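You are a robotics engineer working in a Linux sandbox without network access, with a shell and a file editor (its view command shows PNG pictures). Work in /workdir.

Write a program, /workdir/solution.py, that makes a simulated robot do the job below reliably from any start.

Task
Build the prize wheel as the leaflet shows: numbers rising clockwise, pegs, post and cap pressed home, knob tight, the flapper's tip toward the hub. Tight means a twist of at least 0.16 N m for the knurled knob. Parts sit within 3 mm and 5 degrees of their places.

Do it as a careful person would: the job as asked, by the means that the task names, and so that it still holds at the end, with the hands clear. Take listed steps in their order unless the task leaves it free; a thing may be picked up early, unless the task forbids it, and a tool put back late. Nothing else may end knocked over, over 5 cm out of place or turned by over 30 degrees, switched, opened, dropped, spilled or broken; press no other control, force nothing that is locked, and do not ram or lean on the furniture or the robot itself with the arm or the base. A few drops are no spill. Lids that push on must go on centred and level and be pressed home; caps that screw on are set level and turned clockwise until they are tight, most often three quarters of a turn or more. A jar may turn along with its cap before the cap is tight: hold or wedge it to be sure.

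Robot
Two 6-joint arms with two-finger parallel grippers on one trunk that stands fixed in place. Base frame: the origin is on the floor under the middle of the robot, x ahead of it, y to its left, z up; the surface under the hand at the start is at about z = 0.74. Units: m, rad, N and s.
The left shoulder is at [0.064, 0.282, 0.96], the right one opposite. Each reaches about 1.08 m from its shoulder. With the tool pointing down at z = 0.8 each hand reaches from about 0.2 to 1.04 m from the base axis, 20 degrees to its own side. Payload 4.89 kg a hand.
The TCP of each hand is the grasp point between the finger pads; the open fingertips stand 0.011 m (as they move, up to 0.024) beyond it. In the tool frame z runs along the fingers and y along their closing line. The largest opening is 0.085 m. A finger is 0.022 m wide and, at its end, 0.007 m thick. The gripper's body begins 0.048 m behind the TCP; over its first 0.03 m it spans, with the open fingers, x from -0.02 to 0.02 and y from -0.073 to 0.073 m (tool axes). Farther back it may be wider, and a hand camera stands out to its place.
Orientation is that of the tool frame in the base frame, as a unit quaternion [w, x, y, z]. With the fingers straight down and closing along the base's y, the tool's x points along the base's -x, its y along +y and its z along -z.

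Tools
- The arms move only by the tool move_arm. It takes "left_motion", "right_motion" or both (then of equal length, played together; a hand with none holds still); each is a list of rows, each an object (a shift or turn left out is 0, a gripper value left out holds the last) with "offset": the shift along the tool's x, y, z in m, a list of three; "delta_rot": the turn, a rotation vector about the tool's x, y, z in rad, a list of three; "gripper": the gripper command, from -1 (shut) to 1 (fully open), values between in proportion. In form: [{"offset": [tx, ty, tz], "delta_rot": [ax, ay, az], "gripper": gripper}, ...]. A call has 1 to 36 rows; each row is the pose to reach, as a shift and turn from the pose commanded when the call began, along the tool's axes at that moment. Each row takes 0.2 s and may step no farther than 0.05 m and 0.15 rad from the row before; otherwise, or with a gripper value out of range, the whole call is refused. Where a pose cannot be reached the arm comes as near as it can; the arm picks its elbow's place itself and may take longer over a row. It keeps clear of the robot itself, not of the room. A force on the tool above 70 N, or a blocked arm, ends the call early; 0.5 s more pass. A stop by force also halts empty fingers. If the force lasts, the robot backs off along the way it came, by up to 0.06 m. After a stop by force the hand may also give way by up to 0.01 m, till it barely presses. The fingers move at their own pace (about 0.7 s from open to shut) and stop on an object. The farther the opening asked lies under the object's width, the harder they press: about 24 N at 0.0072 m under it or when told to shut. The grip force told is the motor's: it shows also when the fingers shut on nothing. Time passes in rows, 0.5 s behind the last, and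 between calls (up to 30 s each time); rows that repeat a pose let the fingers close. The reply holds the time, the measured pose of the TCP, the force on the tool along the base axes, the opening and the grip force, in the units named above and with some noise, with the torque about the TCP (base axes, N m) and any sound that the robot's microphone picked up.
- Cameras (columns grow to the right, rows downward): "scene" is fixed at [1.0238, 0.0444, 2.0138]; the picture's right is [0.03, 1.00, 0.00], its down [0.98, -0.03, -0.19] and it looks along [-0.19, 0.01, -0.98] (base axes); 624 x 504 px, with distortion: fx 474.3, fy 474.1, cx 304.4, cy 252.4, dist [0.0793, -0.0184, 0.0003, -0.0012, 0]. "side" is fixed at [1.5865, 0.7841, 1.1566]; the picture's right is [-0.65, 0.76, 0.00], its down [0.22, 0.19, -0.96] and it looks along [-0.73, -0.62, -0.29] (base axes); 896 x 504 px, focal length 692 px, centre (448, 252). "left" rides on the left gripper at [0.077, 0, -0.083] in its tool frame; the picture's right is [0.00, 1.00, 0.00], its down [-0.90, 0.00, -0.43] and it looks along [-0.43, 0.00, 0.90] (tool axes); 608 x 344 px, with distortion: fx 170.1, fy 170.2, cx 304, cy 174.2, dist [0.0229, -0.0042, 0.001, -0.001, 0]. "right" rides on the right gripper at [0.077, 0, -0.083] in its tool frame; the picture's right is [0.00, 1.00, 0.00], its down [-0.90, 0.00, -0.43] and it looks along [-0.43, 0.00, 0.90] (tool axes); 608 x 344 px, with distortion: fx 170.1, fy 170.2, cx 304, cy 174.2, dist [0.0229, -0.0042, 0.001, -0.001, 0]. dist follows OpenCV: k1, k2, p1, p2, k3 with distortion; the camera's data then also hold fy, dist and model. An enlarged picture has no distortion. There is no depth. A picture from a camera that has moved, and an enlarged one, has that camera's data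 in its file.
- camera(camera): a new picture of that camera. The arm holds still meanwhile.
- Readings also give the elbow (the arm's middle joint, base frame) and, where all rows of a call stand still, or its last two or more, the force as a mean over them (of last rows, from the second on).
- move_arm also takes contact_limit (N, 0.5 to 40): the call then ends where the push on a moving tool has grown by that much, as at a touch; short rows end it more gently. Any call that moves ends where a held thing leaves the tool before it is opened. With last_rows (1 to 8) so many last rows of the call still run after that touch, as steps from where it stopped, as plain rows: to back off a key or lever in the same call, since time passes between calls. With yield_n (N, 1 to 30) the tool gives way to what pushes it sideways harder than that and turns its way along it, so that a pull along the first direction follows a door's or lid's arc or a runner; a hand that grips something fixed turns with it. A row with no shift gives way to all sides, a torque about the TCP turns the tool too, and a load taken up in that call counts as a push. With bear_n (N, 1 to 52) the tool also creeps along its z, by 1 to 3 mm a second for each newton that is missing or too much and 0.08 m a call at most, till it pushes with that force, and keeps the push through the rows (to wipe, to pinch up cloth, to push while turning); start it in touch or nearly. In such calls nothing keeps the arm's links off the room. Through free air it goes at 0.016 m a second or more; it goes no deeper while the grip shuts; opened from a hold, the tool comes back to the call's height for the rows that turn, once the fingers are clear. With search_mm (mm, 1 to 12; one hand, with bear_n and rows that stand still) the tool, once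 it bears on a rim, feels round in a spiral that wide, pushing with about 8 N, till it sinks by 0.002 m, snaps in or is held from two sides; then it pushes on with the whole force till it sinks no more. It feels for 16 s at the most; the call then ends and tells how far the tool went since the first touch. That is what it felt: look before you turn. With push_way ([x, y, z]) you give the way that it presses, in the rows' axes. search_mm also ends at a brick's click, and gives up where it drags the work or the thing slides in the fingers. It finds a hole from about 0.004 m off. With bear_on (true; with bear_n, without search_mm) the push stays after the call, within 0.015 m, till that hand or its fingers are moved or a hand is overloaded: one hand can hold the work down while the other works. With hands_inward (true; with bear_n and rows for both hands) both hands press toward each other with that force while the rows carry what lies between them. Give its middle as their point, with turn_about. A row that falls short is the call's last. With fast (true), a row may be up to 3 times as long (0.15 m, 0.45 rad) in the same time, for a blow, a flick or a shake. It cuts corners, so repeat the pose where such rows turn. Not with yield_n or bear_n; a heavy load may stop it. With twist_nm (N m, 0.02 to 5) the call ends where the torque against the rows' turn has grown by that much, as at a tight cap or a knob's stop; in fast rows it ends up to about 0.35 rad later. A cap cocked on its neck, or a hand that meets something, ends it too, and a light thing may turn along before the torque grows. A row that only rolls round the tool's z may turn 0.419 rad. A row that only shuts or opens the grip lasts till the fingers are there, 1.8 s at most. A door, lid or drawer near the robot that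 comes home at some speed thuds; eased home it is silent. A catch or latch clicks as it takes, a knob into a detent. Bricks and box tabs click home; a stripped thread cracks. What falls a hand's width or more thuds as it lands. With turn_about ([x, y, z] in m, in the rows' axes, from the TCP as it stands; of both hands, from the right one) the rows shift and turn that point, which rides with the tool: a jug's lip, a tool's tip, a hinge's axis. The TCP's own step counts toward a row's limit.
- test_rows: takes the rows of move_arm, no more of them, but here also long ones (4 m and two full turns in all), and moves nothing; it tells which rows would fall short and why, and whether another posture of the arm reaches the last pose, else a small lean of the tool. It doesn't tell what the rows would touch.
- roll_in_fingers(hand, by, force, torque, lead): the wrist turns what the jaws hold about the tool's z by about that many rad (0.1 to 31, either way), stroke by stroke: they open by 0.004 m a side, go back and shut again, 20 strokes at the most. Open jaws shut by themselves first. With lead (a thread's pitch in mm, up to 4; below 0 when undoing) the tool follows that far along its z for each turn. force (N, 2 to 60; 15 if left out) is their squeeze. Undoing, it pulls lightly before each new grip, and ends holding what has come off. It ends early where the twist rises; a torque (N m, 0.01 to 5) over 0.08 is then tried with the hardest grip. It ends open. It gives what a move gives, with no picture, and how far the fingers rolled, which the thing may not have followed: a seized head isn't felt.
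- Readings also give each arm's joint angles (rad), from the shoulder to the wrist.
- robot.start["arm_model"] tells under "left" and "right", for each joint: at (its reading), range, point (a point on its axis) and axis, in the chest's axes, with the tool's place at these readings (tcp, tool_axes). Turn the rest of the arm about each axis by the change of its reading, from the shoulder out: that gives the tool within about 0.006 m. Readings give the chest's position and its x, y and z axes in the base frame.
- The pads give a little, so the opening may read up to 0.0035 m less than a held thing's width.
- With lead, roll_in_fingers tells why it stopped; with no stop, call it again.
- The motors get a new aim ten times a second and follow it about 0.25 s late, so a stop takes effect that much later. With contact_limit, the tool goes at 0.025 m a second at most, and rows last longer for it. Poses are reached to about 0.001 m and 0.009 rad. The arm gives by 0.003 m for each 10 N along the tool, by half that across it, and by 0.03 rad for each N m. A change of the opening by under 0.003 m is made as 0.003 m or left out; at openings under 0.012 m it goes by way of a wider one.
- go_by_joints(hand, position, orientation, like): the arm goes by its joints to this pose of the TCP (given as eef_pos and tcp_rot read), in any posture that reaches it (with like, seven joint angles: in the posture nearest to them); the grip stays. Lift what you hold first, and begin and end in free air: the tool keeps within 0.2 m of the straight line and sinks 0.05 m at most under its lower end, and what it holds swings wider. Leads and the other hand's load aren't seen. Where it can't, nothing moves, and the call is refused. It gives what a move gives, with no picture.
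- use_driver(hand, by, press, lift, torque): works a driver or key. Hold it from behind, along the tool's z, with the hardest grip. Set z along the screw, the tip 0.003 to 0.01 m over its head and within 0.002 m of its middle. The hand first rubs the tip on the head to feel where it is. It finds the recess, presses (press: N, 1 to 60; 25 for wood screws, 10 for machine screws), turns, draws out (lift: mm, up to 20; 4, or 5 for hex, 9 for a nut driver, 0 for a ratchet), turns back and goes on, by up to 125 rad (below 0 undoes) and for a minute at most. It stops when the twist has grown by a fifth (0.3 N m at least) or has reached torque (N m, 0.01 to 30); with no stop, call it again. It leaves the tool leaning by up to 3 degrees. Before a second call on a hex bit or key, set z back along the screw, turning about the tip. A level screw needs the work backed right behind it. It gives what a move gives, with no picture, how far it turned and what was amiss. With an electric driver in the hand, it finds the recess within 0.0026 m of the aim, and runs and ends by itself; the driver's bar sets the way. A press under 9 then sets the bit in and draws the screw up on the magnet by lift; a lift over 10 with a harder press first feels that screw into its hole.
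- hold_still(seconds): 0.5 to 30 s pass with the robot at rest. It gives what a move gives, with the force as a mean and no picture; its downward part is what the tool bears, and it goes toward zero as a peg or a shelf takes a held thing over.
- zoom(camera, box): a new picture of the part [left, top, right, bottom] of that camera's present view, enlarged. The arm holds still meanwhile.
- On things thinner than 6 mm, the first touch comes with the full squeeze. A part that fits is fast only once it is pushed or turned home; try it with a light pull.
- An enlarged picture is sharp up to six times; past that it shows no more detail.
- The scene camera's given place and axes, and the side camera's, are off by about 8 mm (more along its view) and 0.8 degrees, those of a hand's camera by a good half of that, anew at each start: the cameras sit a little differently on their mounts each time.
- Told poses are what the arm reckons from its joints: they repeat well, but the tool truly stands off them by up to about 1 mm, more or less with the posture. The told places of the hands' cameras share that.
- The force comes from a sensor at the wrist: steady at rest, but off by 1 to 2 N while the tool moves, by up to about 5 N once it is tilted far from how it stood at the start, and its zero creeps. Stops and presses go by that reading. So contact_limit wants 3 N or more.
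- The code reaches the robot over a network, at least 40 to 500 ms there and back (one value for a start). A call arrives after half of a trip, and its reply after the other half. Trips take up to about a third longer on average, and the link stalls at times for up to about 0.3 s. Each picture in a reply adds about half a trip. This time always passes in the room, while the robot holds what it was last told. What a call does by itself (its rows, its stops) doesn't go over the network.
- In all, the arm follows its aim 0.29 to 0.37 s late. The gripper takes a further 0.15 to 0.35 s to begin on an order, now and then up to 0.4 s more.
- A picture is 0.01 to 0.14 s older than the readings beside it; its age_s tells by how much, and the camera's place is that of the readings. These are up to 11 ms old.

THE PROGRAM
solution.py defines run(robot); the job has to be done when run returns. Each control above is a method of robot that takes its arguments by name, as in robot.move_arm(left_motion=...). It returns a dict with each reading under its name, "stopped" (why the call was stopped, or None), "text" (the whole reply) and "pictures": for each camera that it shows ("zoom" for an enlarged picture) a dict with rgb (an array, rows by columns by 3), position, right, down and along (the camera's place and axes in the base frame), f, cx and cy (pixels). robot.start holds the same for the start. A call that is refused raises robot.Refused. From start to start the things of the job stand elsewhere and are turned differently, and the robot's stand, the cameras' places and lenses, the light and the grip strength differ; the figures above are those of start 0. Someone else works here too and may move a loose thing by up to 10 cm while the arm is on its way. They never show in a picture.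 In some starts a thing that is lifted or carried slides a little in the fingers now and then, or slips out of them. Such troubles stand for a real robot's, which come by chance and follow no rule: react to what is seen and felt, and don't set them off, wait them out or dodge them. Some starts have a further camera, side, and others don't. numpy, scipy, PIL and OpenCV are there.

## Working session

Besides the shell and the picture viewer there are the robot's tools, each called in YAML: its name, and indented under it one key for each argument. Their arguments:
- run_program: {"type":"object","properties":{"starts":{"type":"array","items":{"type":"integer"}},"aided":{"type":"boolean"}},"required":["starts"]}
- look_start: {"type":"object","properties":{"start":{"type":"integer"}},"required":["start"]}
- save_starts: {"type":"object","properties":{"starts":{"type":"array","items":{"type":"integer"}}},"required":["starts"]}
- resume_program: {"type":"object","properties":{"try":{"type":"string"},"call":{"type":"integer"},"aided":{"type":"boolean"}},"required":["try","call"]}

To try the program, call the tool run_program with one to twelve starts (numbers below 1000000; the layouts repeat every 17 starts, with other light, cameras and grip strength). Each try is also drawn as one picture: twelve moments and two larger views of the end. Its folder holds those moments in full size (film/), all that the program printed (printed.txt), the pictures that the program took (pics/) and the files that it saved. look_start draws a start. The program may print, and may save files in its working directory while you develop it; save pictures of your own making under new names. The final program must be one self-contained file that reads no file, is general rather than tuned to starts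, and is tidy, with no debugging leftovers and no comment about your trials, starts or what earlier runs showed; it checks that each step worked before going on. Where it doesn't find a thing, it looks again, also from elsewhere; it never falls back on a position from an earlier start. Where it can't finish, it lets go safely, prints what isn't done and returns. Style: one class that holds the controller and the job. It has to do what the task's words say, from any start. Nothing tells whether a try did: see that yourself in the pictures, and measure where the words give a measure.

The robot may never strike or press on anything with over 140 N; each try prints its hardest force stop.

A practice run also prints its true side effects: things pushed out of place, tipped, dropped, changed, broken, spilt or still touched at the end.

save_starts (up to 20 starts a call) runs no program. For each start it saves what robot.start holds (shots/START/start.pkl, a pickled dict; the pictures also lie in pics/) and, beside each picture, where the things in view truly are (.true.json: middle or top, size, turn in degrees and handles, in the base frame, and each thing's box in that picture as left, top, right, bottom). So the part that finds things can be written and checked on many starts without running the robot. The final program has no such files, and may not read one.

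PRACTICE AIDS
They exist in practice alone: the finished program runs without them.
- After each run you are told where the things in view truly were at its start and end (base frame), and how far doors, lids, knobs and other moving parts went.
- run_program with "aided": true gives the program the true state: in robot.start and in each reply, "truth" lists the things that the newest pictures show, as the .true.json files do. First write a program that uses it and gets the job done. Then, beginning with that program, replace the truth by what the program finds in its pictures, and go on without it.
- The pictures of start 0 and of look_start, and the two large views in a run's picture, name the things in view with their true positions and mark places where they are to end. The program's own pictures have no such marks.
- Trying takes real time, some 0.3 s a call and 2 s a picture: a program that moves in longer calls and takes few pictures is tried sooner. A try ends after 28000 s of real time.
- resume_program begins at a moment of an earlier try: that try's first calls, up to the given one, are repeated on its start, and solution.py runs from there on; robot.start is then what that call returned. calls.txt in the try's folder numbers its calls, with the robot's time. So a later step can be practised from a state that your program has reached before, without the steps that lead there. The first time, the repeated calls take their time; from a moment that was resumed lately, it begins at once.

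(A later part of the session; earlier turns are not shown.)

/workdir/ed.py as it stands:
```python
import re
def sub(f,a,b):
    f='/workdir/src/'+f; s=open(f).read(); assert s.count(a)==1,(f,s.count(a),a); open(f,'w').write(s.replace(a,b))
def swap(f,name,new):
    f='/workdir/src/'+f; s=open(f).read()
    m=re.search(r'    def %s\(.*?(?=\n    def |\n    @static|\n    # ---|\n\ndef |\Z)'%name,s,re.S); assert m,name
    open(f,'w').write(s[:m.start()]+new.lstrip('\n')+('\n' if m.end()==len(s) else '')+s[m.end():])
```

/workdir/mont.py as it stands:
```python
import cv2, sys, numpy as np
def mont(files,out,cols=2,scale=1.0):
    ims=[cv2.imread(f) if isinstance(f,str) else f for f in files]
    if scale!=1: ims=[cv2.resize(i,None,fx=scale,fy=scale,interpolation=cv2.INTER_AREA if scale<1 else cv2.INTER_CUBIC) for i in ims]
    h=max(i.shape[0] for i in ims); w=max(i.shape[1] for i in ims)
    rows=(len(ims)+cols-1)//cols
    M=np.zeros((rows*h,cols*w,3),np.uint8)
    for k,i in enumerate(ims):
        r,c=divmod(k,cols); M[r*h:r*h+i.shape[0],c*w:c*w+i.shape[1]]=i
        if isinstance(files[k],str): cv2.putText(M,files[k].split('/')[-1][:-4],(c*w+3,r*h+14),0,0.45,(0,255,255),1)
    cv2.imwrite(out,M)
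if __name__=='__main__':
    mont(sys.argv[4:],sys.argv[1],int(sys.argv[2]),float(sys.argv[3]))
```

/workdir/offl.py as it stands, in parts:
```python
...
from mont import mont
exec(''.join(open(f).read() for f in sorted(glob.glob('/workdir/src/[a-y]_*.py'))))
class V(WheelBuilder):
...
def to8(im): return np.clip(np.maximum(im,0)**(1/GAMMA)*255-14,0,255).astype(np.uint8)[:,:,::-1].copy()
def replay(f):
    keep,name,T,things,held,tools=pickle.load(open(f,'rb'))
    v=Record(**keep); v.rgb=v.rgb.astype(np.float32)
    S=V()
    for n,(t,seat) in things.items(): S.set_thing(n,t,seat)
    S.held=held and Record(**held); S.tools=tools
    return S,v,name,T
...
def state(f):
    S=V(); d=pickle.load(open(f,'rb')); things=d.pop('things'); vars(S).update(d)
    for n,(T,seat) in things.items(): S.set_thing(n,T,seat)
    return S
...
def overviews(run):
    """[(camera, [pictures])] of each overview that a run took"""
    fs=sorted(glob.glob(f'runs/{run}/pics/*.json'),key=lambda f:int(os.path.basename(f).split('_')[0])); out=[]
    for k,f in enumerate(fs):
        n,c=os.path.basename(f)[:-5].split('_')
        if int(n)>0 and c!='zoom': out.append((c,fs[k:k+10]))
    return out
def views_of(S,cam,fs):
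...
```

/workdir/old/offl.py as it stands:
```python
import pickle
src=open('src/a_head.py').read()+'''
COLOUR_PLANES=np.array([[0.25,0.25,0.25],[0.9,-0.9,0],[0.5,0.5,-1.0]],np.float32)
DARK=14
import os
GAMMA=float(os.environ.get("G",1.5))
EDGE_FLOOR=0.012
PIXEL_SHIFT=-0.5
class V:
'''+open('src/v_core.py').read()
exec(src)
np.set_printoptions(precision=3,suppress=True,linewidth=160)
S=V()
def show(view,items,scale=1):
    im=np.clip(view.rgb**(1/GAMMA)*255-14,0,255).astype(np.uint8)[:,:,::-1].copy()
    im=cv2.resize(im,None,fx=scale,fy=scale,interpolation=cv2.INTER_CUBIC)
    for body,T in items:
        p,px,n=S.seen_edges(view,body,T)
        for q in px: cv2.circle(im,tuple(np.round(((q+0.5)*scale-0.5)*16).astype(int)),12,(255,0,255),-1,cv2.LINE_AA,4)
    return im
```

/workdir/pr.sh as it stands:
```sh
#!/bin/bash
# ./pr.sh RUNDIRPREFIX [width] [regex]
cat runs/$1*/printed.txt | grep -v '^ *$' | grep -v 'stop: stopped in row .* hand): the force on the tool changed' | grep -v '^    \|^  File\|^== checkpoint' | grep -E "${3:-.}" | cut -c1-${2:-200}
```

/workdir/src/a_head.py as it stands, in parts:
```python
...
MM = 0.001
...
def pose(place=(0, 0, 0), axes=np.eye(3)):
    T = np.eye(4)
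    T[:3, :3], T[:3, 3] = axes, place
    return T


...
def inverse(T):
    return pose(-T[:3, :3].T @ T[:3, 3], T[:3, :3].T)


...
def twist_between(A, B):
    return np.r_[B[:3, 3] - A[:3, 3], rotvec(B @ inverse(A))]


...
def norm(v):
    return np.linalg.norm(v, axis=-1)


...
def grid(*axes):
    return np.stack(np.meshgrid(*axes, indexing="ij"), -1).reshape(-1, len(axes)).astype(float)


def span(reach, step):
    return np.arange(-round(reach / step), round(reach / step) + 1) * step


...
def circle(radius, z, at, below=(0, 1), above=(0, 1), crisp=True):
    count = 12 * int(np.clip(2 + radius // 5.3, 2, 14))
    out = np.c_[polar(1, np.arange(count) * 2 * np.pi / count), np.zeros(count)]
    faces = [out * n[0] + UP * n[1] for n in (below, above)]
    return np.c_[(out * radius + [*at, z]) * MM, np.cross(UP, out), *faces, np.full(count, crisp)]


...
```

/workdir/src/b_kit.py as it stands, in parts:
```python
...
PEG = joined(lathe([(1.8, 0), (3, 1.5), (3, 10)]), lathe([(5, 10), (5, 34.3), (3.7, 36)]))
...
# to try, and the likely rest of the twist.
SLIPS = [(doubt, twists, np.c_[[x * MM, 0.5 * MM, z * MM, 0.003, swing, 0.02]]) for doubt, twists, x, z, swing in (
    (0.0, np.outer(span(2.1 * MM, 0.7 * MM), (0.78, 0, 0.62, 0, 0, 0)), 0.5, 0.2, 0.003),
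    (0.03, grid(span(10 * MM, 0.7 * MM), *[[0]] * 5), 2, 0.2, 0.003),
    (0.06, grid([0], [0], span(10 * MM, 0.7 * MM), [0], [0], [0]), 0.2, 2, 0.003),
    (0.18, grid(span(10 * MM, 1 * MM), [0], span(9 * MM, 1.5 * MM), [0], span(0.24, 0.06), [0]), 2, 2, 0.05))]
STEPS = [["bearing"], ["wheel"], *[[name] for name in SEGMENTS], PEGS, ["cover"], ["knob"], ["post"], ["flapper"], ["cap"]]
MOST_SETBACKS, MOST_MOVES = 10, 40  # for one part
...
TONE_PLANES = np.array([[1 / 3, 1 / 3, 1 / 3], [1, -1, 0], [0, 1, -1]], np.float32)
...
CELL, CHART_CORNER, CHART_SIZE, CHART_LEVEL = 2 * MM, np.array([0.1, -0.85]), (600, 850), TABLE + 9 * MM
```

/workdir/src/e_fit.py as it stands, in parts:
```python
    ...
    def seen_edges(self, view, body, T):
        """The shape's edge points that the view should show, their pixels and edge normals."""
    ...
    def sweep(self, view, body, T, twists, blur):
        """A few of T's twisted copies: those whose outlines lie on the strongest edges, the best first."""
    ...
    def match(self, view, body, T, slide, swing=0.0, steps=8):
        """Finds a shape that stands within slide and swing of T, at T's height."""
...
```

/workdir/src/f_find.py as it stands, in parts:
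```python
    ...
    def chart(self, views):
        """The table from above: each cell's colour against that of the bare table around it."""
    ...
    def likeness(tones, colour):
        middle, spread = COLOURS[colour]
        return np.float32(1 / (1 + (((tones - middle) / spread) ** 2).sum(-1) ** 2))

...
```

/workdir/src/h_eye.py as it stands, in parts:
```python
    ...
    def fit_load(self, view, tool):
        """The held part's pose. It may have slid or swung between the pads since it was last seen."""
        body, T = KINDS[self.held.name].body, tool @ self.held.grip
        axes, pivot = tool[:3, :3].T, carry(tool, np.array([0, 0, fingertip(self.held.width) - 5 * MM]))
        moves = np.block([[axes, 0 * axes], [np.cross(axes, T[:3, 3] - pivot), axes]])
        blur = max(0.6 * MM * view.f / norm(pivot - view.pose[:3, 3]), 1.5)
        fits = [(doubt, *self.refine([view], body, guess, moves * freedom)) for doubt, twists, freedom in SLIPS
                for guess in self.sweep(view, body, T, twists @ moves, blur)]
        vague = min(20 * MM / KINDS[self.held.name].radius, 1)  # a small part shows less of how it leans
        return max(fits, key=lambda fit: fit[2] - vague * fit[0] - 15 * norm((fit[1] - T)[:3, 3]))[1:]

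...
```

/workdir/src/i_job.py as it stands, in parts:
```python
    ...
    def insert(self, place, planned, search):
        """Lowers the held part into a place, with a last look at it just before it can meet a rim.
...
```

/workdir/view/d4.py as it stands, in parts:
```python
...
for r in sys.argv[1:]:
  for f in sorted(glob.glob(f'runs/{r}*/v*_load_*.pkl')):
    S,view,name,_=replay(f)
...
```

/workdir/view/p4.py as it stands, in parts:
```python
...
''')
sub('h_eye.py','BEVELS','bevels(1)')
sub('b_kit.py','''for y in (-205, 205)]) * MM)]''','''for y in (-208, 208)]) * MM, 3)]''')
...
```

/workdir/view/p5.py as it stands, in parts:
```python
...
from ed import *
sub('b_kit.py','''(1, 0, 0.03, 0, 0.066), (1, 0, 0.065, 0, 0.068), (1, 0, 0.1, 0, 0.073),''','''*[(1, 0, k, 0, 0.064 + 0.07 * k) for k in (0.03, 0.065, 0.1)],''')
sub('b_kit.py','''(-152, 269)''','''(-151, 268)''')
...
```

```bash
cd /workdir; cat > view/h5.py <<'EOF'
import sys; sys.path.insert(0,'/workdir')
from offl import *
ims=[]
for n in ['v051','v056','v064','v083']:
    f=glob.glob(f'runs/029_start60/{n}*.pkl')[0]
    S,v,name,T=replay(f)
    im=to8(v.rgb*1.6); im=cv2.resize(im[:,230:380],None,fx=2.5,fy=2.5,interpolation=cv2.INTER_CUBIC)
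    for p in S.seen_edges(v,PEG,T)[1]: cv2.circle(im,(int(((p[0]-230)+.5)*2.5*16),int((p[1]+.5)*2.5*16)),14,(255,0,255),-1,cv2.LINE_AA,4)
    ims.append(im)
cv2.imwrite('/tmp/m.png',np.hstack(ims))
EOF
python3 view/h5.py
```

```text
(no output)
```

View /tmp/m.png

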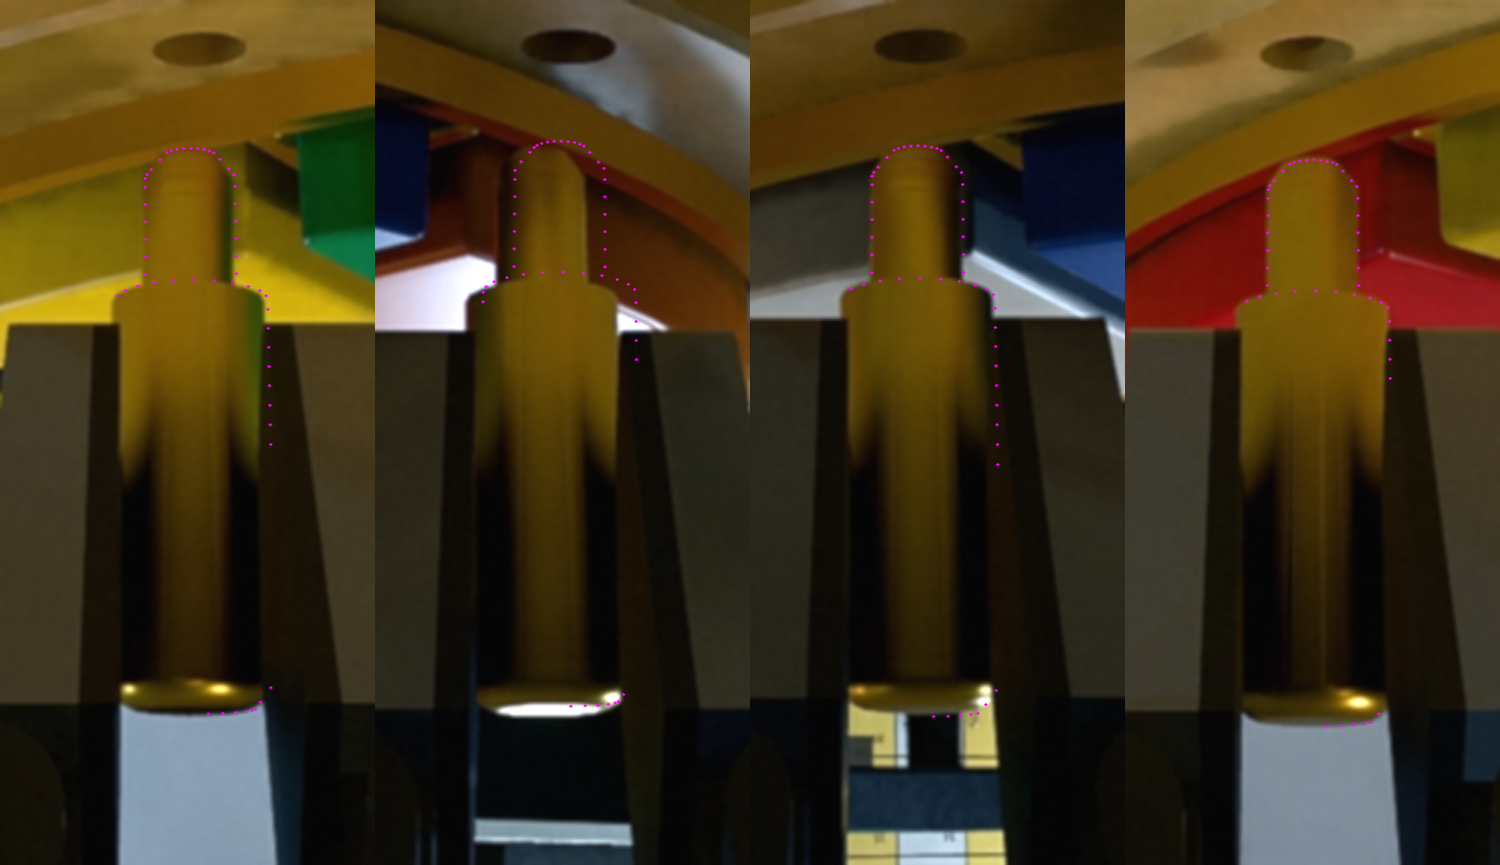

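```bash
cd /workdir; cat > view/h6.py <<'EOF'
import glob,re,numpy as np,collections
D=collections.defaultdict(list)
for d in sorted(glob.glob('/workdir/runs/019*')+glob.glob('/workdir/runs/02*')):
    try: L=open(d+'/printed.txt').read().splitlines()
    except: continue
    for l in L:
        m=re.match(r'\[(\d+) (\d+)s\] (load|inspect|locate) ([a-z]+) (?:\d )?([\d.]+) \(',l)
        if m: D[m[3],m[4]].append(float(m[5]))
for k in sorted(D): print(k,len(D[k]),np.sort(D[k])[:9].round(2),'med %.2f'%np.median(D[k]))
EOF
python3 view/h6.py; cat view/g10.py | head -40
```

```text
('inspect', 'bearing') 19 [0.71 0.76 0.77 0.78 0.79 0.81 0.81 0.81 0.81] med 0.82
('inspect', 'cap') 56 [0.93 0.94 0.94 0.94 0.96 0.96 0.96 0.96 0.96] med 0.98
('inspect', 'cover') 13 [0.92 0.92 0.92 0.93 0.93 0.93 0.94 0.94 0.94] med 0.94
('inspect', 'flapper') 31 [0.67 0.71 0.73 0.78 0.78 0.81 0.82 0.83 0.85] med 0.89
('inspect', 'knob') 167 [0.29 0.32 0.41 0.42 0.43 0.45 0.46 0.46 0.48] med 0.90
('inspect', 'peg') 319 [0.11 0.28 0.33 0.39 0.39 0.45 0.58 0.64 0.66] med 0.92
('inspect', 'post') 38 [0.3  0.49 0.83 0.85 0.86 0.86 0.87 0.87 0.87] med 0.91
('inspect', 'segment') 315 [0.63 0.69 0.71 0.71 0.72 0.74 0.75 0.75 0.77] med 0.96
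('load', 'bearing') 22 [0.8  0.86 0.89 0.9  0.9  0.91 0.91 0.92 0.92] med 0.94
('load', 'cap') 13 [0.76 0.77 0.96 0.96 0.97 0.97 1.   1.   1.  ] med 1.00
('load', 'cover') 16 [0.91 0.92 0.93 0.93 0.93 0.94 0.94 0.94 0.94] med 0.94
('load', 'flapper') 13 [0.47 0.8  0.8  0.81 0.84 0.86 0.9  0.9  0.91] med 0.90
('load', 'knob') 14 [0.89 0.89 0.91 0.91 0.92 0.92 0.93 0.94 0.94] med 0.94
('load', 'peg') 110 [0.49 0.58 0.69 0.76 0.76 0.78 0.78 0.78 0.8 ] med 0.91
('load', 'post') 13 [0.52 0.59 0.71 0.74 0.76 0.8  0.83 0.84 0.84] med 0.83
('load', 'segment') 99 [0.82 0.86 0.86 0.89 0.89 0.9  0.91 0.91 0.91] med 0.97
('load', 'wheel') 20 [0.93 0.94 0.95 0.96 0.97 0.98 0.98 0.98 0.99] med 0.99
('locate', 'base') 55 [0.36 0.66 0.69 0.69 0.7  0.72 0.73 0.73 0.73] med 0.91
('locate', 'bearing') 26 [0.13 0.52 0.54 0.71 0.72 0.72 0.76 0.77 0.78] med 0.82
('locate', 'cap') 17 [0.   0.83 0.89 0.91 0.94 0.94 0.94 0.96 0.96] med 0.96
('locate', 'cover') 14 [0.94 0.95 0.95 0.97 0.97 0.97 0.98 0.98 0.98] med 0.98
('locate', 'flapper') 20 [0.25 0.85 0.88 0.88 0.9  0.9  0.91 0.91 0.93] med 0.96
('locate', 'knob') 24 [0.   0.72 0.82 0.94 0.95 0.96 0.97 0.98 0.98] med 0.99
('locate', 'leaflet') 49 [0.76 0.76 0.77 0.77 0.77 0.77 0.77 0.77 0.77] med 0.97
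('locate', 'peg') 214 [0.   0.   0.   0.39 0.4  0.51 0.58 0.59 0.63] med 0.96
('locate', 'post') 38 [0.65 0.67 0.73 0.75 0.76 0.77 0.77 0.78 0.8 ] med 0.87
('locate', 'rack') 51 [0.   0.44 0.5  0.55 0.57 0.58 0.58 0.62 0.64] med 0.80
('locate', 'segment') 123 [0.76 0.82 0.82 0.84 0.84 0.85 0.86 0.86 0.86] med 0.97
('locate', 'wheel') 1189 [0.28 0.3  0.58 0.68 0.72 0.76 0.76 0.76 0.77] med 0.95
import sys,re; sys.path.insert(0,'/workdir')
from offl import *
n=0
for f in sorted(glob.glob('runs/028*/v*_locate_*.pkl')):
    S,v,name,T=replay(f)
    if name in ('wheel','leaflet','base') and n%6: n+=1; continue
    n+=1
    old=S.things[name].T
    S.locate(v,name,14*MM if name not in('wheel','base') else 8*MM); _,_,sup,F,_=S.notes[-1]
    d=norm((F-T)[:3,3])/MM
    if d>0.7 or sup<0.75: print(f[5:],'%.2f'%sup,'%.1f'%d)
print(n)
```

```bash
cd /workdir; grep -E "load (post|flapper|cap) 0\.[4-7]|inspect knob 0\.[2-4]|inspect post 0\.[2-4]" runs/019*/printed.txt runs/02*/printed.txt | cut -c1-150 | head -30
```

```text
runs/019_start18/printed.txt:[688 1086s] inspect knob 0.4538 (609.7 -13.5 74.4 h-90.0 t0.8) v145 [  0.87   0.16   2.43   3.15 -13.99  -0.  ]
runs/019_start18/printed.txt:[691 1088s] inspect knob 0.4975 (609.1 -12.6 71.5 h-90.0 t0.3) v147 [-0.02 -0.43 -0.45 -0.71  5.58  0.  ]
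runs/019_start18/printed.txt:[864 1271s] inspect knob 0.3238 (609.5 -12.8 74.5 h-90.0 t0.5) v169 [ 0.2  -0.03  2.53  2.    8.72 -0.  ]
runs/019_start18/printed.txt:[875 1296s] inspect knob 0.4798 (609.7 -13.1 79.4 h-90.0 t0.7) v173 [  0.48   0.15   7.42  -0.9  -12.46  -0.  ]
runs/019_start18/printed.txt:[878 1299s] inspect knob 0.4814 (609.8 -12.7 72.1 h-90.0 t0.7) v175 [  0.03   0.28   0.09 -12.08  -1.5    0.  ]
runs/019_start18/printed.txt:[962 1353s] inspect knob 0.4291 (609.3 -12.7 73.9 h-90.0 t1.6) v179 [ 0.08 -0.2   1.92 11.79 24.88  0.  ]
runs/019_start18/printed.txt:[973 1379s] inspect knob 0.4563 (609.6 -13.5 78.1 h-90.0 t1.0) v183 [  0.86   0.12   6.06  -2.21 -17.78   0.  ]
runs/019_start18/printed.txt:[985 1393s] inspect knob 0.407 (609.9 -13.3 78.5 h-90.0 t0.8) v187 [  0.66   0.43   6.55  -5.02 -13.68   0.  ]
runs/019_start18/printed.txt:[1042 1481s] inspect knob 0.4222 (609.9 -13.4 81.4 h-90.0 t0.1) v199 [ 0.73  0.36  9.39 -0.95  2.15  0.  ]
runs/019_start18/printed.txt:[1045 1483s] inspect knob 0.2913 (610.5 -13.1 81.0 h-90.0 t1.6) v201 [  0.43   0.99   9.03 -27.17  -1.3    0.  ]
runs/019_start18/printed.txt:[1136 1562s] inspect knob 0.46 (609.4 -13.6 74.9 h-90.0 t2.1) v207 [  0.93  -0.13   2.95 -17.91 -32.17   0.  ]
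runs/019_start18/printed.txt:[1148 1576s] inspect knob 0.4916 (610.2 -12.8 71.0 h-90.0 t1.9) v211 [ 0.16  0.73 -0.99 13.28 30.1   0.  ]
runs/020_start21/printed.txt:[273 475s] load post 0.795 (790.1 2.1 42.0 h45.2 t0.1) v062 [-0.35  0.36 -0.4   0.05 -5.1  -0.03]
runs/020_start21/printed.txt:[330 562s] load cap 0.7742 (790.8 2.2 81.9 h-15.1 t0.0) v081 [-0.3   0.25  0.09  0.02  0.02  2.11]
runs/020_start22/printed.txt:[283 424s] load post 0.5934 (739.5 100.8 41.8 h44.3 t0.0) v065 [ 1.25 -0.14 -0.03  1.16  0.38  0.36]
runs/020_start23/printed.txt:[372 535s] inspect post 0.2983 (787.3 1.0 26.6 h91.5 t1.5) v082 [-0.71 -0.04  5.18 13.95 21.46  0.  ]
runs/020_start23/printed.txt:[375 537s] inspect post 0.4904 (788.0 1.4 32.0 h91.5 t1.9) v084 [ -0.28  -0.71  10.56 -15.08  29.64  -0.  ]
runs/020_start23/printed.txt:[494 641s] load flapper 0.7991 (789.2 1.8 82.3 h-88.0 t0.2) v097 [-0.19  0.45 -0.19 -1.11 -0.16 -7.13]
runs/022_start21/printed.txt:[330 561s] load cap 0.7647 (790.6 3.3 82.2 h-14.8 t0.1) v081 [0.09 0.51 0.21 0.03 0.07 4.28]
runs/027_start25/printed.txt:[489 909s] load post 0.7632 (740.4 1.3 42.0 h45.2 t0.2) v142 [-0.34 -0.43  0.05  0.   -0.64 -0.03]
runs/027_start27/printed.txt:[801 1230s] load flapper 0.4675 (789.3 101.9 82.6 h-91.1 t0.2) v161 [-0.04 -0.23 -0.35 -0.01  0.11 21.62]
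runs/027_start28/printed.txt:[718 1519s] load post 0.5177 (839.8 1.5 41.1 h-45.0 t0.5) v165 [ 0.21 -0.03  0.42 -1.33 -0.44 -0.27]
runs/028_start45/printed.txt:[747 1513s] load post 0.713 (839.9 1.3 41.5 h-44.9 t0.4) v182 [-0.47 -0.11 -0.34 -0.08 -3.07  0.91]
runs/029_start32/printed.txt:[553 994s] load post 0.7429 (739.6 -48.2 41.4 h-45.2 t0.3) v148 [ 0.09  0.06  0.09  0.53 -3.95 -0.24]
```

```bash
cd /workdir; python3 mont.py /tmp/m.png 2 1 runs/020_start22/v065*.jpg runs/027_start27/v161*.jpg runs/027_start28/v165*.jpg runs/028_start45/v182*.jpg runs/020_start21/v081*.jpg runs/029_start32/v148*.jpg; ./pr.sh 027_start27 170 | grep -A8 "load flapper"; ./pr.sh 027_start28 170 | grep -A4 "load post"
```

```text
[801 1230s] load flapper 0.4675 (789.3 101.9 82.6 h-91.1 t0.2) v161 [-0.04 -0.23 -0.35 -0.01  0.11 21.62]
[802 1232s] down flapper -0.4351 [0.6 0.5 1.4] [-0.37 -0.19 -0.43 -1.72 -5.91  0.8 ]
[805 1235s] locate wheel 0.9082 (790.1 -41.0 31.1 h-56.2 t0.0) v162
[806 1235s] inspect flapper 0.8772 (790.1 101.7 56.5 h-97.9 t0.0) v163 [   0.28    0.33   -0.12    0.      0.   -143.9 ]
[808 1237s] locate wheel 0.9975 (790.2 -40.9 31.1 h-58.4 t0.0) v164
[809 1237s] inspect flapper 0.8496 (789.9 102.0 56.5 h-97.2 t0.0) v165 [ 0.04  0.11 -0.1   0.    0.   12.36]
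[811 1240s] at grasp [ 0.5  -0.62  0.07  0.53  8.46 -2.06] [-0.4 -0.1 -0.3]
[813 1243s] turned [ 0.3 -0.2 -0.2] [-0.08, -0.03, 0.02]
[816 1246s] locate wheel 0.9436 (789.8 -40.8 31.1 h-58.4 t0.0) v166
[718 1519s] load post 0.5177 (839.8 1.5 41.1 h-45.0 t0.5) v165 [ 0.21 -0.03  0.42 -1.33 -0.44 -0.27]
[719 1522s] down post 0.139 [-0.2 -0.2  1.5] [ 0.35 -0.24  0.14  5.17  1.26  0.32]
[722 1525s] locate wheel 0.9256 (839.0 -142.0 31.2 h-59.8 t0.0) v166
[723 1525s] inspect post 0.9073 (839.1 1.2 22.3 h90.1 t1.0) v167 [  0.53   0.04   0.8   12.59 -12.67  -0.  ]
[725 1528s] locate wheel 0.9383 (838.8 -141.9 31.0 h-59.9 t0.0) v168
```

View /tmp/m.png

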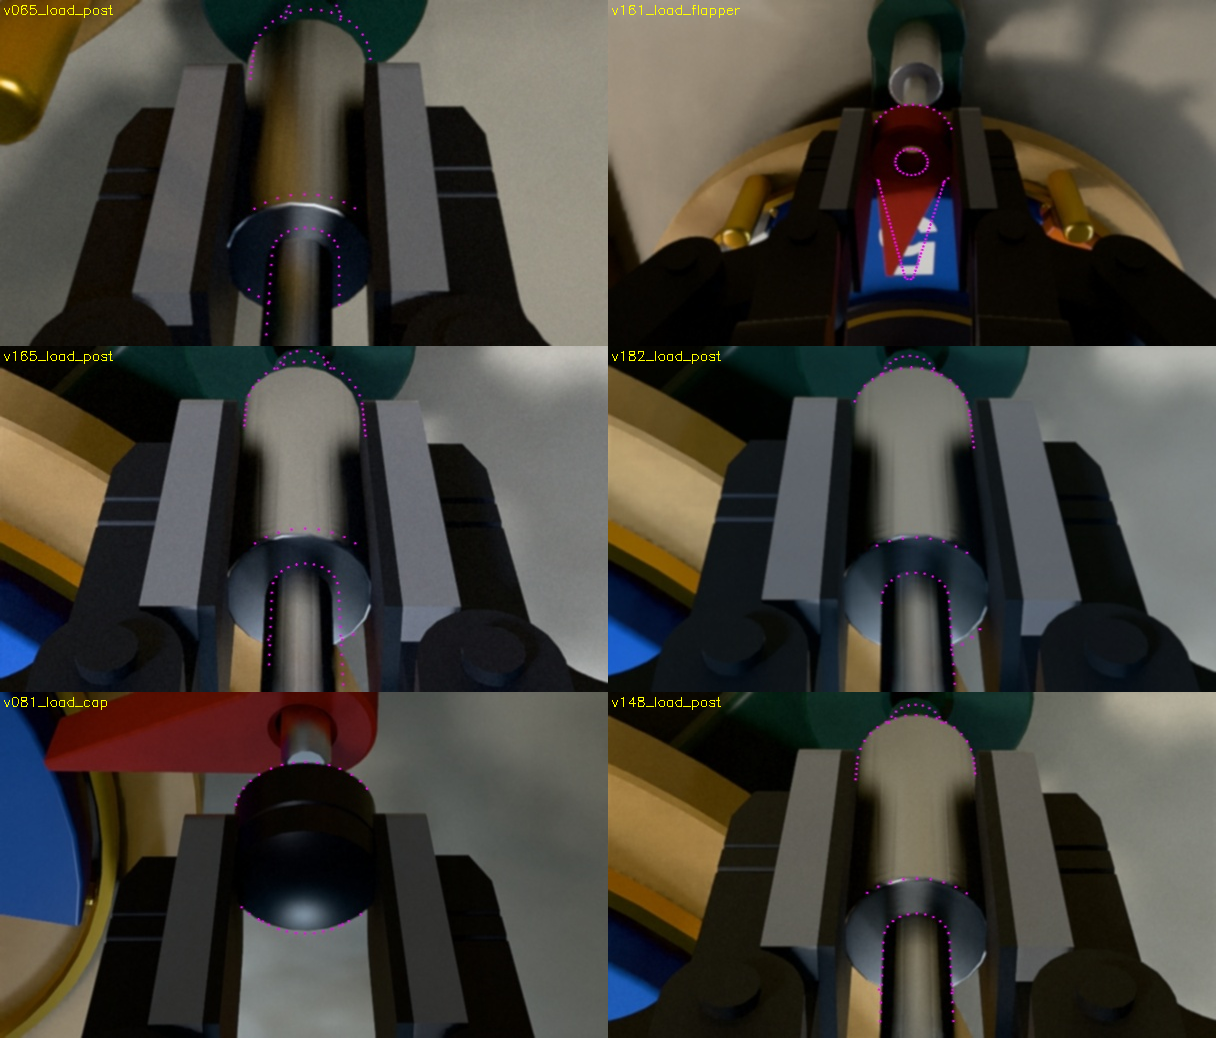

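```bash
cd /workdir; cp -r src old/src_0225; python3 - <<'EOF'
from ed import *
sub('b_kit.py','''SLIPS = [(doubt, twists, np.c_[[x * MM, 0.5 * MM, z * MM, 0.003, swing, 0.02]]) for doubt, twists, x, z, swing in (
    (0.0, np.outer(span(2.1 * MM, 0.7 * MM), (0.78, 0, 0.62, 0, 0, 0)), 0.5, 0.2, 0.003),
    (0.03, grid(span(10 * MM, 0.7 * MM), *[[0]] * 5), 2, 0.2, 0.003),
    (0.06, grid([0], [0], span(10 * MM, 0.7 * MM), [0], [0], [0]), 0.2, 2, 0.003),
    (0.18, grid(span(10 * MM, 1 * MM), [0], span(9 * MM, 1.5 * MM), [0], span(0.24, 0.06), [0]), 2, 2, 0.05))]
''','''ASIDE = span(1 * MM, 0.5 * MM)
SLIPS = [(doubt, twists, np.c_[[x * MM, 0.5 * MM, z * MM, 0.003, swing, 0.02]]) for doubt, twists, x, z, swing in (
    (0.0, grid(span(2.1 * MM, 0.5 * MM), ASIDE) @ [(0.78, 0, 0.62, 0, 0, 0), (0, 1, 0, 0, 0, 0)], 0.5, 0.2, 0.003),
    (0.03, grid(span(10 * MM, 0.7 * MM), ASIDE, *[[0]] * 4), 2, 0.2, 0.003),
    (0.06, grid([0], ASIDE, span(10 * MM, 0.7 * MM), [0], [0], [0]), 0.2, 2, 0.003),
    (0.18, grid(span(10 * MM, 1 * MM), [0], span(9 * MM, 1.5 * MM), [0], span(0.24, 0.06), [0]), 2, 2, 0.05))]
''')
sub('h_eye.py','''        blur = max(0.6 * MM * view.f / norm(pivot - view.pose[:3, 3]), 1.5)
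''','''        blur = max(0.6 * MM * view.f / norm(pivot - view.pose[:3, 3]), 1.5)
        if self.held.name == "flapper":  # it is held by its round boss
            T = self.sweep(view, body, T, np.outer(span(0.4, 0.02), np.r_[0, 0, 0, T[:3, 2]]), 2 * blur)[0]
''')
EOF
cat > view/h7.py <<'EOF'
import sys,re; sys.path.insert(0,'/workdir')
from offl import *
import collections
D=collections.defaultdict(list)
for d in sorted(glob.glob('runs/02[0-9]*')):
    txt=open(d+'/printed.txt').read()
    for f in sorted(glob.glob(d+'/v*_load_*.pkl')):
        S,v,name,T=replay(f)
        if name[:4] in('segm','whee','cove','bear') and hash(f)%4: continue
        tag=f.split('/')[-1][:4]
        old=float(re.search(r'load .* ([\d.]+) \(.*'+tag,txt)[1])
        tool=S.tools[S.held.hand]
        F,sup=S.fit_load(v,tool)
        dd=twist_between(inverse(tool)@T,inverse(tool)@F)
        D[name[:4]].append((old,sup))
        if norm(dd[:3])>0.4*MM or sup<0.76: print(f[5:],'%.2f->%.2f'%(old,sup),dd/MM,flush=True)
for k in D: print(k,np.mean(D[k],0),np.sort(np.array(D[k])[:,1])[:8])
EOF
python3 view/h7.py
```

```text
020_start21/v023_load_peg4.pkl 0.89->0.91 [-0.35   0.008  0.744 -0.302 -0.334  6.341]
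020_start21/v028_load_peg2.pkl 0.86->0.79 [-0.301 -0.002  0.486  0.21  -0.084 -3.981]
020_start21/v033_load_peg3.pkl 0.97->0.97 [-0.428  0.024  0.758 -0.511 -0.569  6.233]
020_start21/v062_load_post.pkl 0.80->0.76 [-0.425 -0.033  0.468 -0.111  4.116 -0.082]
020_start22/v042_load_peg3.pkl 0.93->0.97 [-0.655  0.008  1.35  -0.482 -0.056  5.698]
020_start22/v065_load_post.pkl 0.59->0.77 [-1.427 -0.652 -0.189 -0.935 -2.231 -0.605]
020_start22/v080_load_flapper.pkl 0.84->0.83 [-0.443  0.117 -0.141  0.058  2.278  3.924]
020_start23/v011_load_wheel.pkl 0.99->0.99 [ 0.352 -0.236  0.435 -2.657 -0.339  0.144]
020_start23/v038_load_peg1.pkl 0.91->0.89 [-0.373  0.043  0.694  0.236  0.552 -4.906]
020_start23/v045_load_peg2.pkl 0.88->0.86 [-0.317  0.129  0.677 -0.033  0.096 14.528]
020_start24/v024_load_peg3.pkl 0.91->0.92 [ 0.238  0.028 -0.397  0.191  0.118 -1.184]Traceback (most recent call last):
  File "/workdir/view/h7.py", line 11, in <module>
    old=float(re.search(r'load .* ([\d.]+) \(.*'+tag,txt)[1])
              ~~~~~~~~~~~~~~~~~~~~~~~~~~~~~~~~~~~~~~~~~~~^^^
TypeError: 'NoneType' object is not subscriptable
```

```bash
cd /workdir; sed -i 's/old=float(re.search(r.load .\* (\[\\d.\]+) \\(.\*.+tag,txt)\[1\])/m=re.search(r"load .* ([\\d.]+) \\(.*"+tag,txt); old=float(m[1]) if m else 0.9/' view/h7.py; sed -i "s/runs\/02\[0-9\]/runs\/02[7-9]/" view/h7.py; python3 view/h7.py
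```

```text
027_start25/v043_load_peg1.pkl 0.82->0.88 [ -0.459  -0.099   1.032   0.759  -0.585 -19.691]
027_start25/v064_load_peg6.pkl 0.93->0.93 [-0.302 -0.01   0.53  -0.364 -0.426 10.395]
027_start27/v046_load_peg3.pkl 0.98->0.96 [-0.188 -0.012  0.387 -0.033 -0.023  3.019]
027_start27/v060_load_peg5.pkl 0.84->0.85 [-0.434 -0.015  0.592 -1.145 -0.598 43.192]
027_start27/v066_load_peg2.pkl 0.92->0.97 [-0.183 -0.016  0.379  0.017 -0.302 -0.672]
027_start27/v081_load_peg1.pkl 0.87->0.86 [  0.514  -0.004  -0.9     0.396  -0.048 -12.317]
027_start27/v161_load_flapper.pkl 0.47->0.92 [ -0.131   0.115   0.665   0.345   0.326 141.623]
027_start28/v017_load_wheel.pkl 1.00->1.00 [ 0.281 -0.148  0.37  -1.985  0.165 -0.136]
027_start28/v034_load_segment3.pkl 0.93->0.93 [-0.238  0.014  0.487  0.321 -1.794  2.298]
027_start28/v065_load_peg1.pkl 0.97->0.91 [-0.304 -0.099  0.468 -0.272 -0.142 28.483]
027_start28/v079_load_peg2.pkl 0.82->0.82 [-0.306  0.037  0.841  0.146 -0.173  1.568]
027_start28/v165_load_post.pkl 0.52->0.75 [-0.455 -0.684 -0.653 -0.433 -1.304  0.237]
028_start29/v061_load_peg6.pkl 0.90->0.75 [ -0.008  -0.199   0.03    1.04   -0.247 -63.546]
028_start29/v074_load_peg2.pkl 0.90->0.88 [ 0.467 -0.036 -0.768  0.07  -0.03   6.025]
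028_start29/v168_load_flapper.pkl 0.81->0.83 [-0.07   0.001  0.504 -0.002 -0.421  0.166]
028_start30/v077_load_peg6.pkl 0.96->0.98 [-0.349  0.003  0.617 -0.005  0.136  0.083]
028_start45/v077_load_peg2.pkl 0.90->0.93 [-0.403 -0.002  0.608 -0.202  0.411  1.541]
028_start45/v085_load_peg1.pkl 0.85->0.75 [ -0.12   -0.123   0.113   0.704  -0.416 -37.019]
028_start45/v152_load_segment2.pkl 0.93->0.95 [ 0.239 -0.049 -0.534  0.666  2.928  3.657]
028_start45/v182_load_post.pkl 0.71->0.73 [-0.052  0.004  0.096  0.026  0.195 -0.084]
028_start45/v195_load_flapper.pkl 0.86->0.86 [-0.019 -0.061 -0.502  0.061 -0.564  3.84 ]
029_start31/v060_load_peg6.pkl 0.92->0.94 [ 0.272 -0.    -0.405 -0.04  -0.272  2.089]
029_start31/v073_load_peg1.pkl 0.80->0.80 [ 0.459 -0.011 -0.643 -0.091  0.226 -3.55 ]
029_start31/v080_load_peg5.pkl 0.82->0.86 [-0.468 -0.027  0.864  0.127  0.25  -7.505]
029_start32/v085_load_peg6.pkl 0.76->0.77 [ 0.266 -0.086 -0.388 -0.235  0.119 -0.775]
029_start32/v148_load_post.pkl 0.74->0.74 [-0.001 -0.004 -0.001  0.108 -0.029  0.029]
029_start33/v053_load_peg1.pkl 0.81->0.84 [ -0.373  -0.014   0.581   0.648   0.172 -16.882]
029_start33/v058_load_peg5.pkl 0.85->0.83 [ 0.6   -0.012 -0.848  0.069 -0.447 -4.221]
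029_start60/v056_load_peg2.pkl 0.49->0.84 [ -0.098  -1.571  -1.113   0.606   0.855 -13.261]
029_start60/v064_load_peg4.pkl 0.78->0.75 [ 0.048  0.067  0.023 -0.797  0.047 32.4  ]
029_start60/v069_load_peg6.pkl 0.69->0.69 [ 0.021 -1.012  0.201 -0.125 -0.023 11.409]
029_start60/v071_load_peg6.pkl 0.58->0.56 [ 0.051 -0.153 -0.015 -0.422  0.061 28.804]
segm [0.958 0.955] [0.855 0.916 0.932 0.942 0.953 0.953 0.962 0.971]
peg  [0.883 0.883] [0.563 0.693 0.751 0.751 0.753 0.774 0.782 0.788]
cove [0.945 0.944] [0.911 0.94  0.956 0.957 0.958]
knob [0.93  0.916] [0.852 0.872 0.894 0.9   0.913 0.922 0.938 0.957]
post [0.78  0.804] [0.728 0.743 0.746 0.774 0.819 0.839 0.839 0.847]
flap [0.851 0.897] [0.806 0.835 0.861 0.89  0.891 0.921 0.933 0.944]
cap [0.988 0.987] [0.96  0.962 0.963 1.    1.    1.    1.    1.   ]
bear [0.958 0.96 ] [0.91  0.95  0.985 0.995]
whee [1. 1.] [1.]
```

```bash
cd /workdir; cat > view/h8.py <<'EOF'
import sys,re; sys.path.insert(0,'/workdir')
from offl import *
S=state('runs/029_start60/state0371.pkl')
ov=overviews('029_start60'); print([(c,os.path.basename(f[0])) for c,f in ov])
c,fs=[o for o in ov if o[0]=='scene'][4]
vs=views_of(S,c,fs); chart=S.chart(vs)
im=np.clip(np.exp(chart.tones@np.linalg.inv(TONE_PLANES).T)*150,0,255).astype(np.uint8)[:,:,::-1]
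like=S.likeness(chart.tones,'brass')
a,b=((np.array([0.84,-0.14])-CHART_CORNER)/CELL).astype(int)
crop=lambda x:cv2.resize(x[a-90:a+90,b-90:b+90],None,fx=4,fy=4,interpolation=cv2.INTER_CUBIC)
cv2.imwrite('/tmp/m.png',np.hstack([crop(im),crop(np.dstack([like]*3)*255).clip(0,255).astype(np.uint8)]))
EOF
python3 view/h8.py
```

```text
[('scene', '002_scene.json'), ('scene', '040_scene.json'), ('scene', '059_scene.json'), ('scene', '085_scene.json'), ('scene', '311_scene.json'), ('left', '321_left.json'), ('scene', '398_scene.json'), ('scene', '467_scene.json'), ('scene', '479_scene.json'), ('scene', '491_scene.json'), ('scene', '503_scene.json'), ('scene', '515_scene.json'), ('scene', '527_scene.json'), ('scene', '539_scene.json'), ('scene', '551_scene.json'), ('scene', '563_scene.json')]
```

View /tmp/m.png

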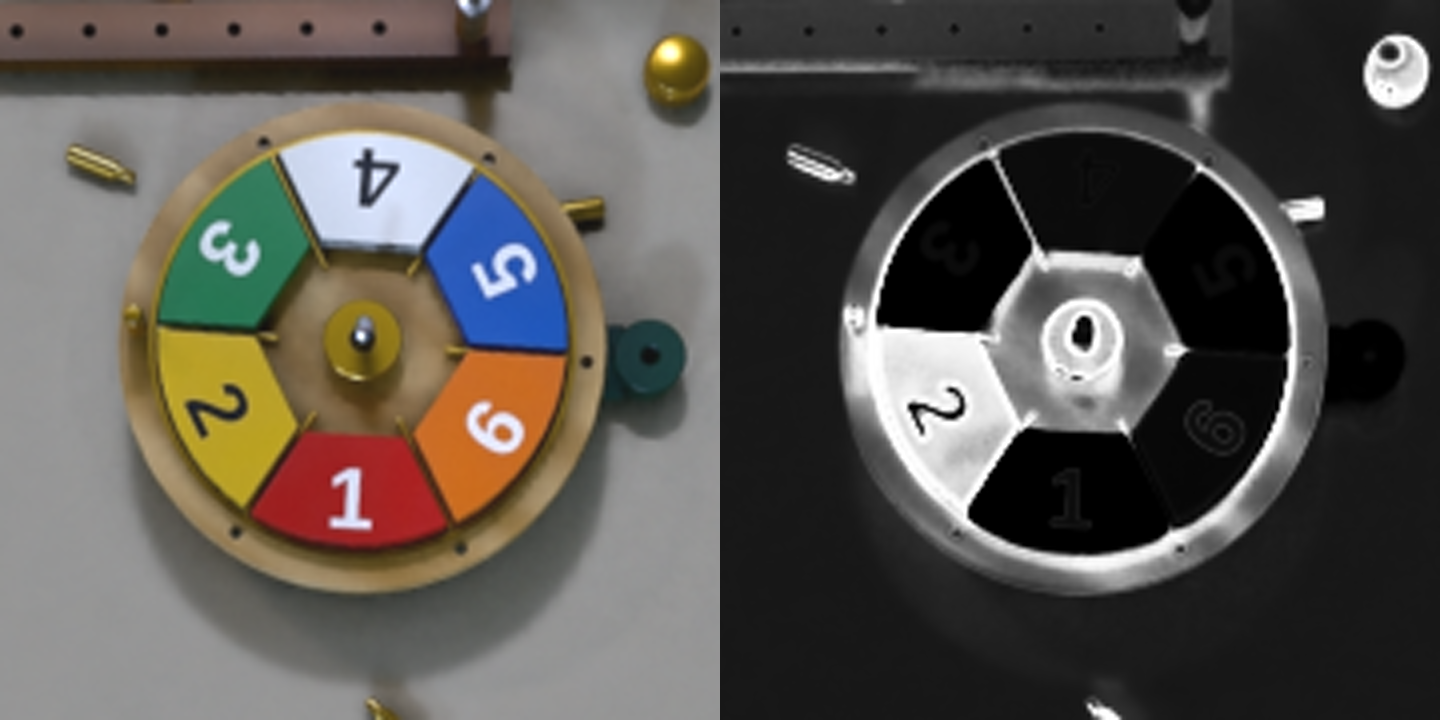

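```bash
cd /workdir; sed -i "s/=='scene'\]\[4\]/=='scene'][5]/" view/h8.py; python3 view/h8.py >/dev/null
```

```text
(no output)
```

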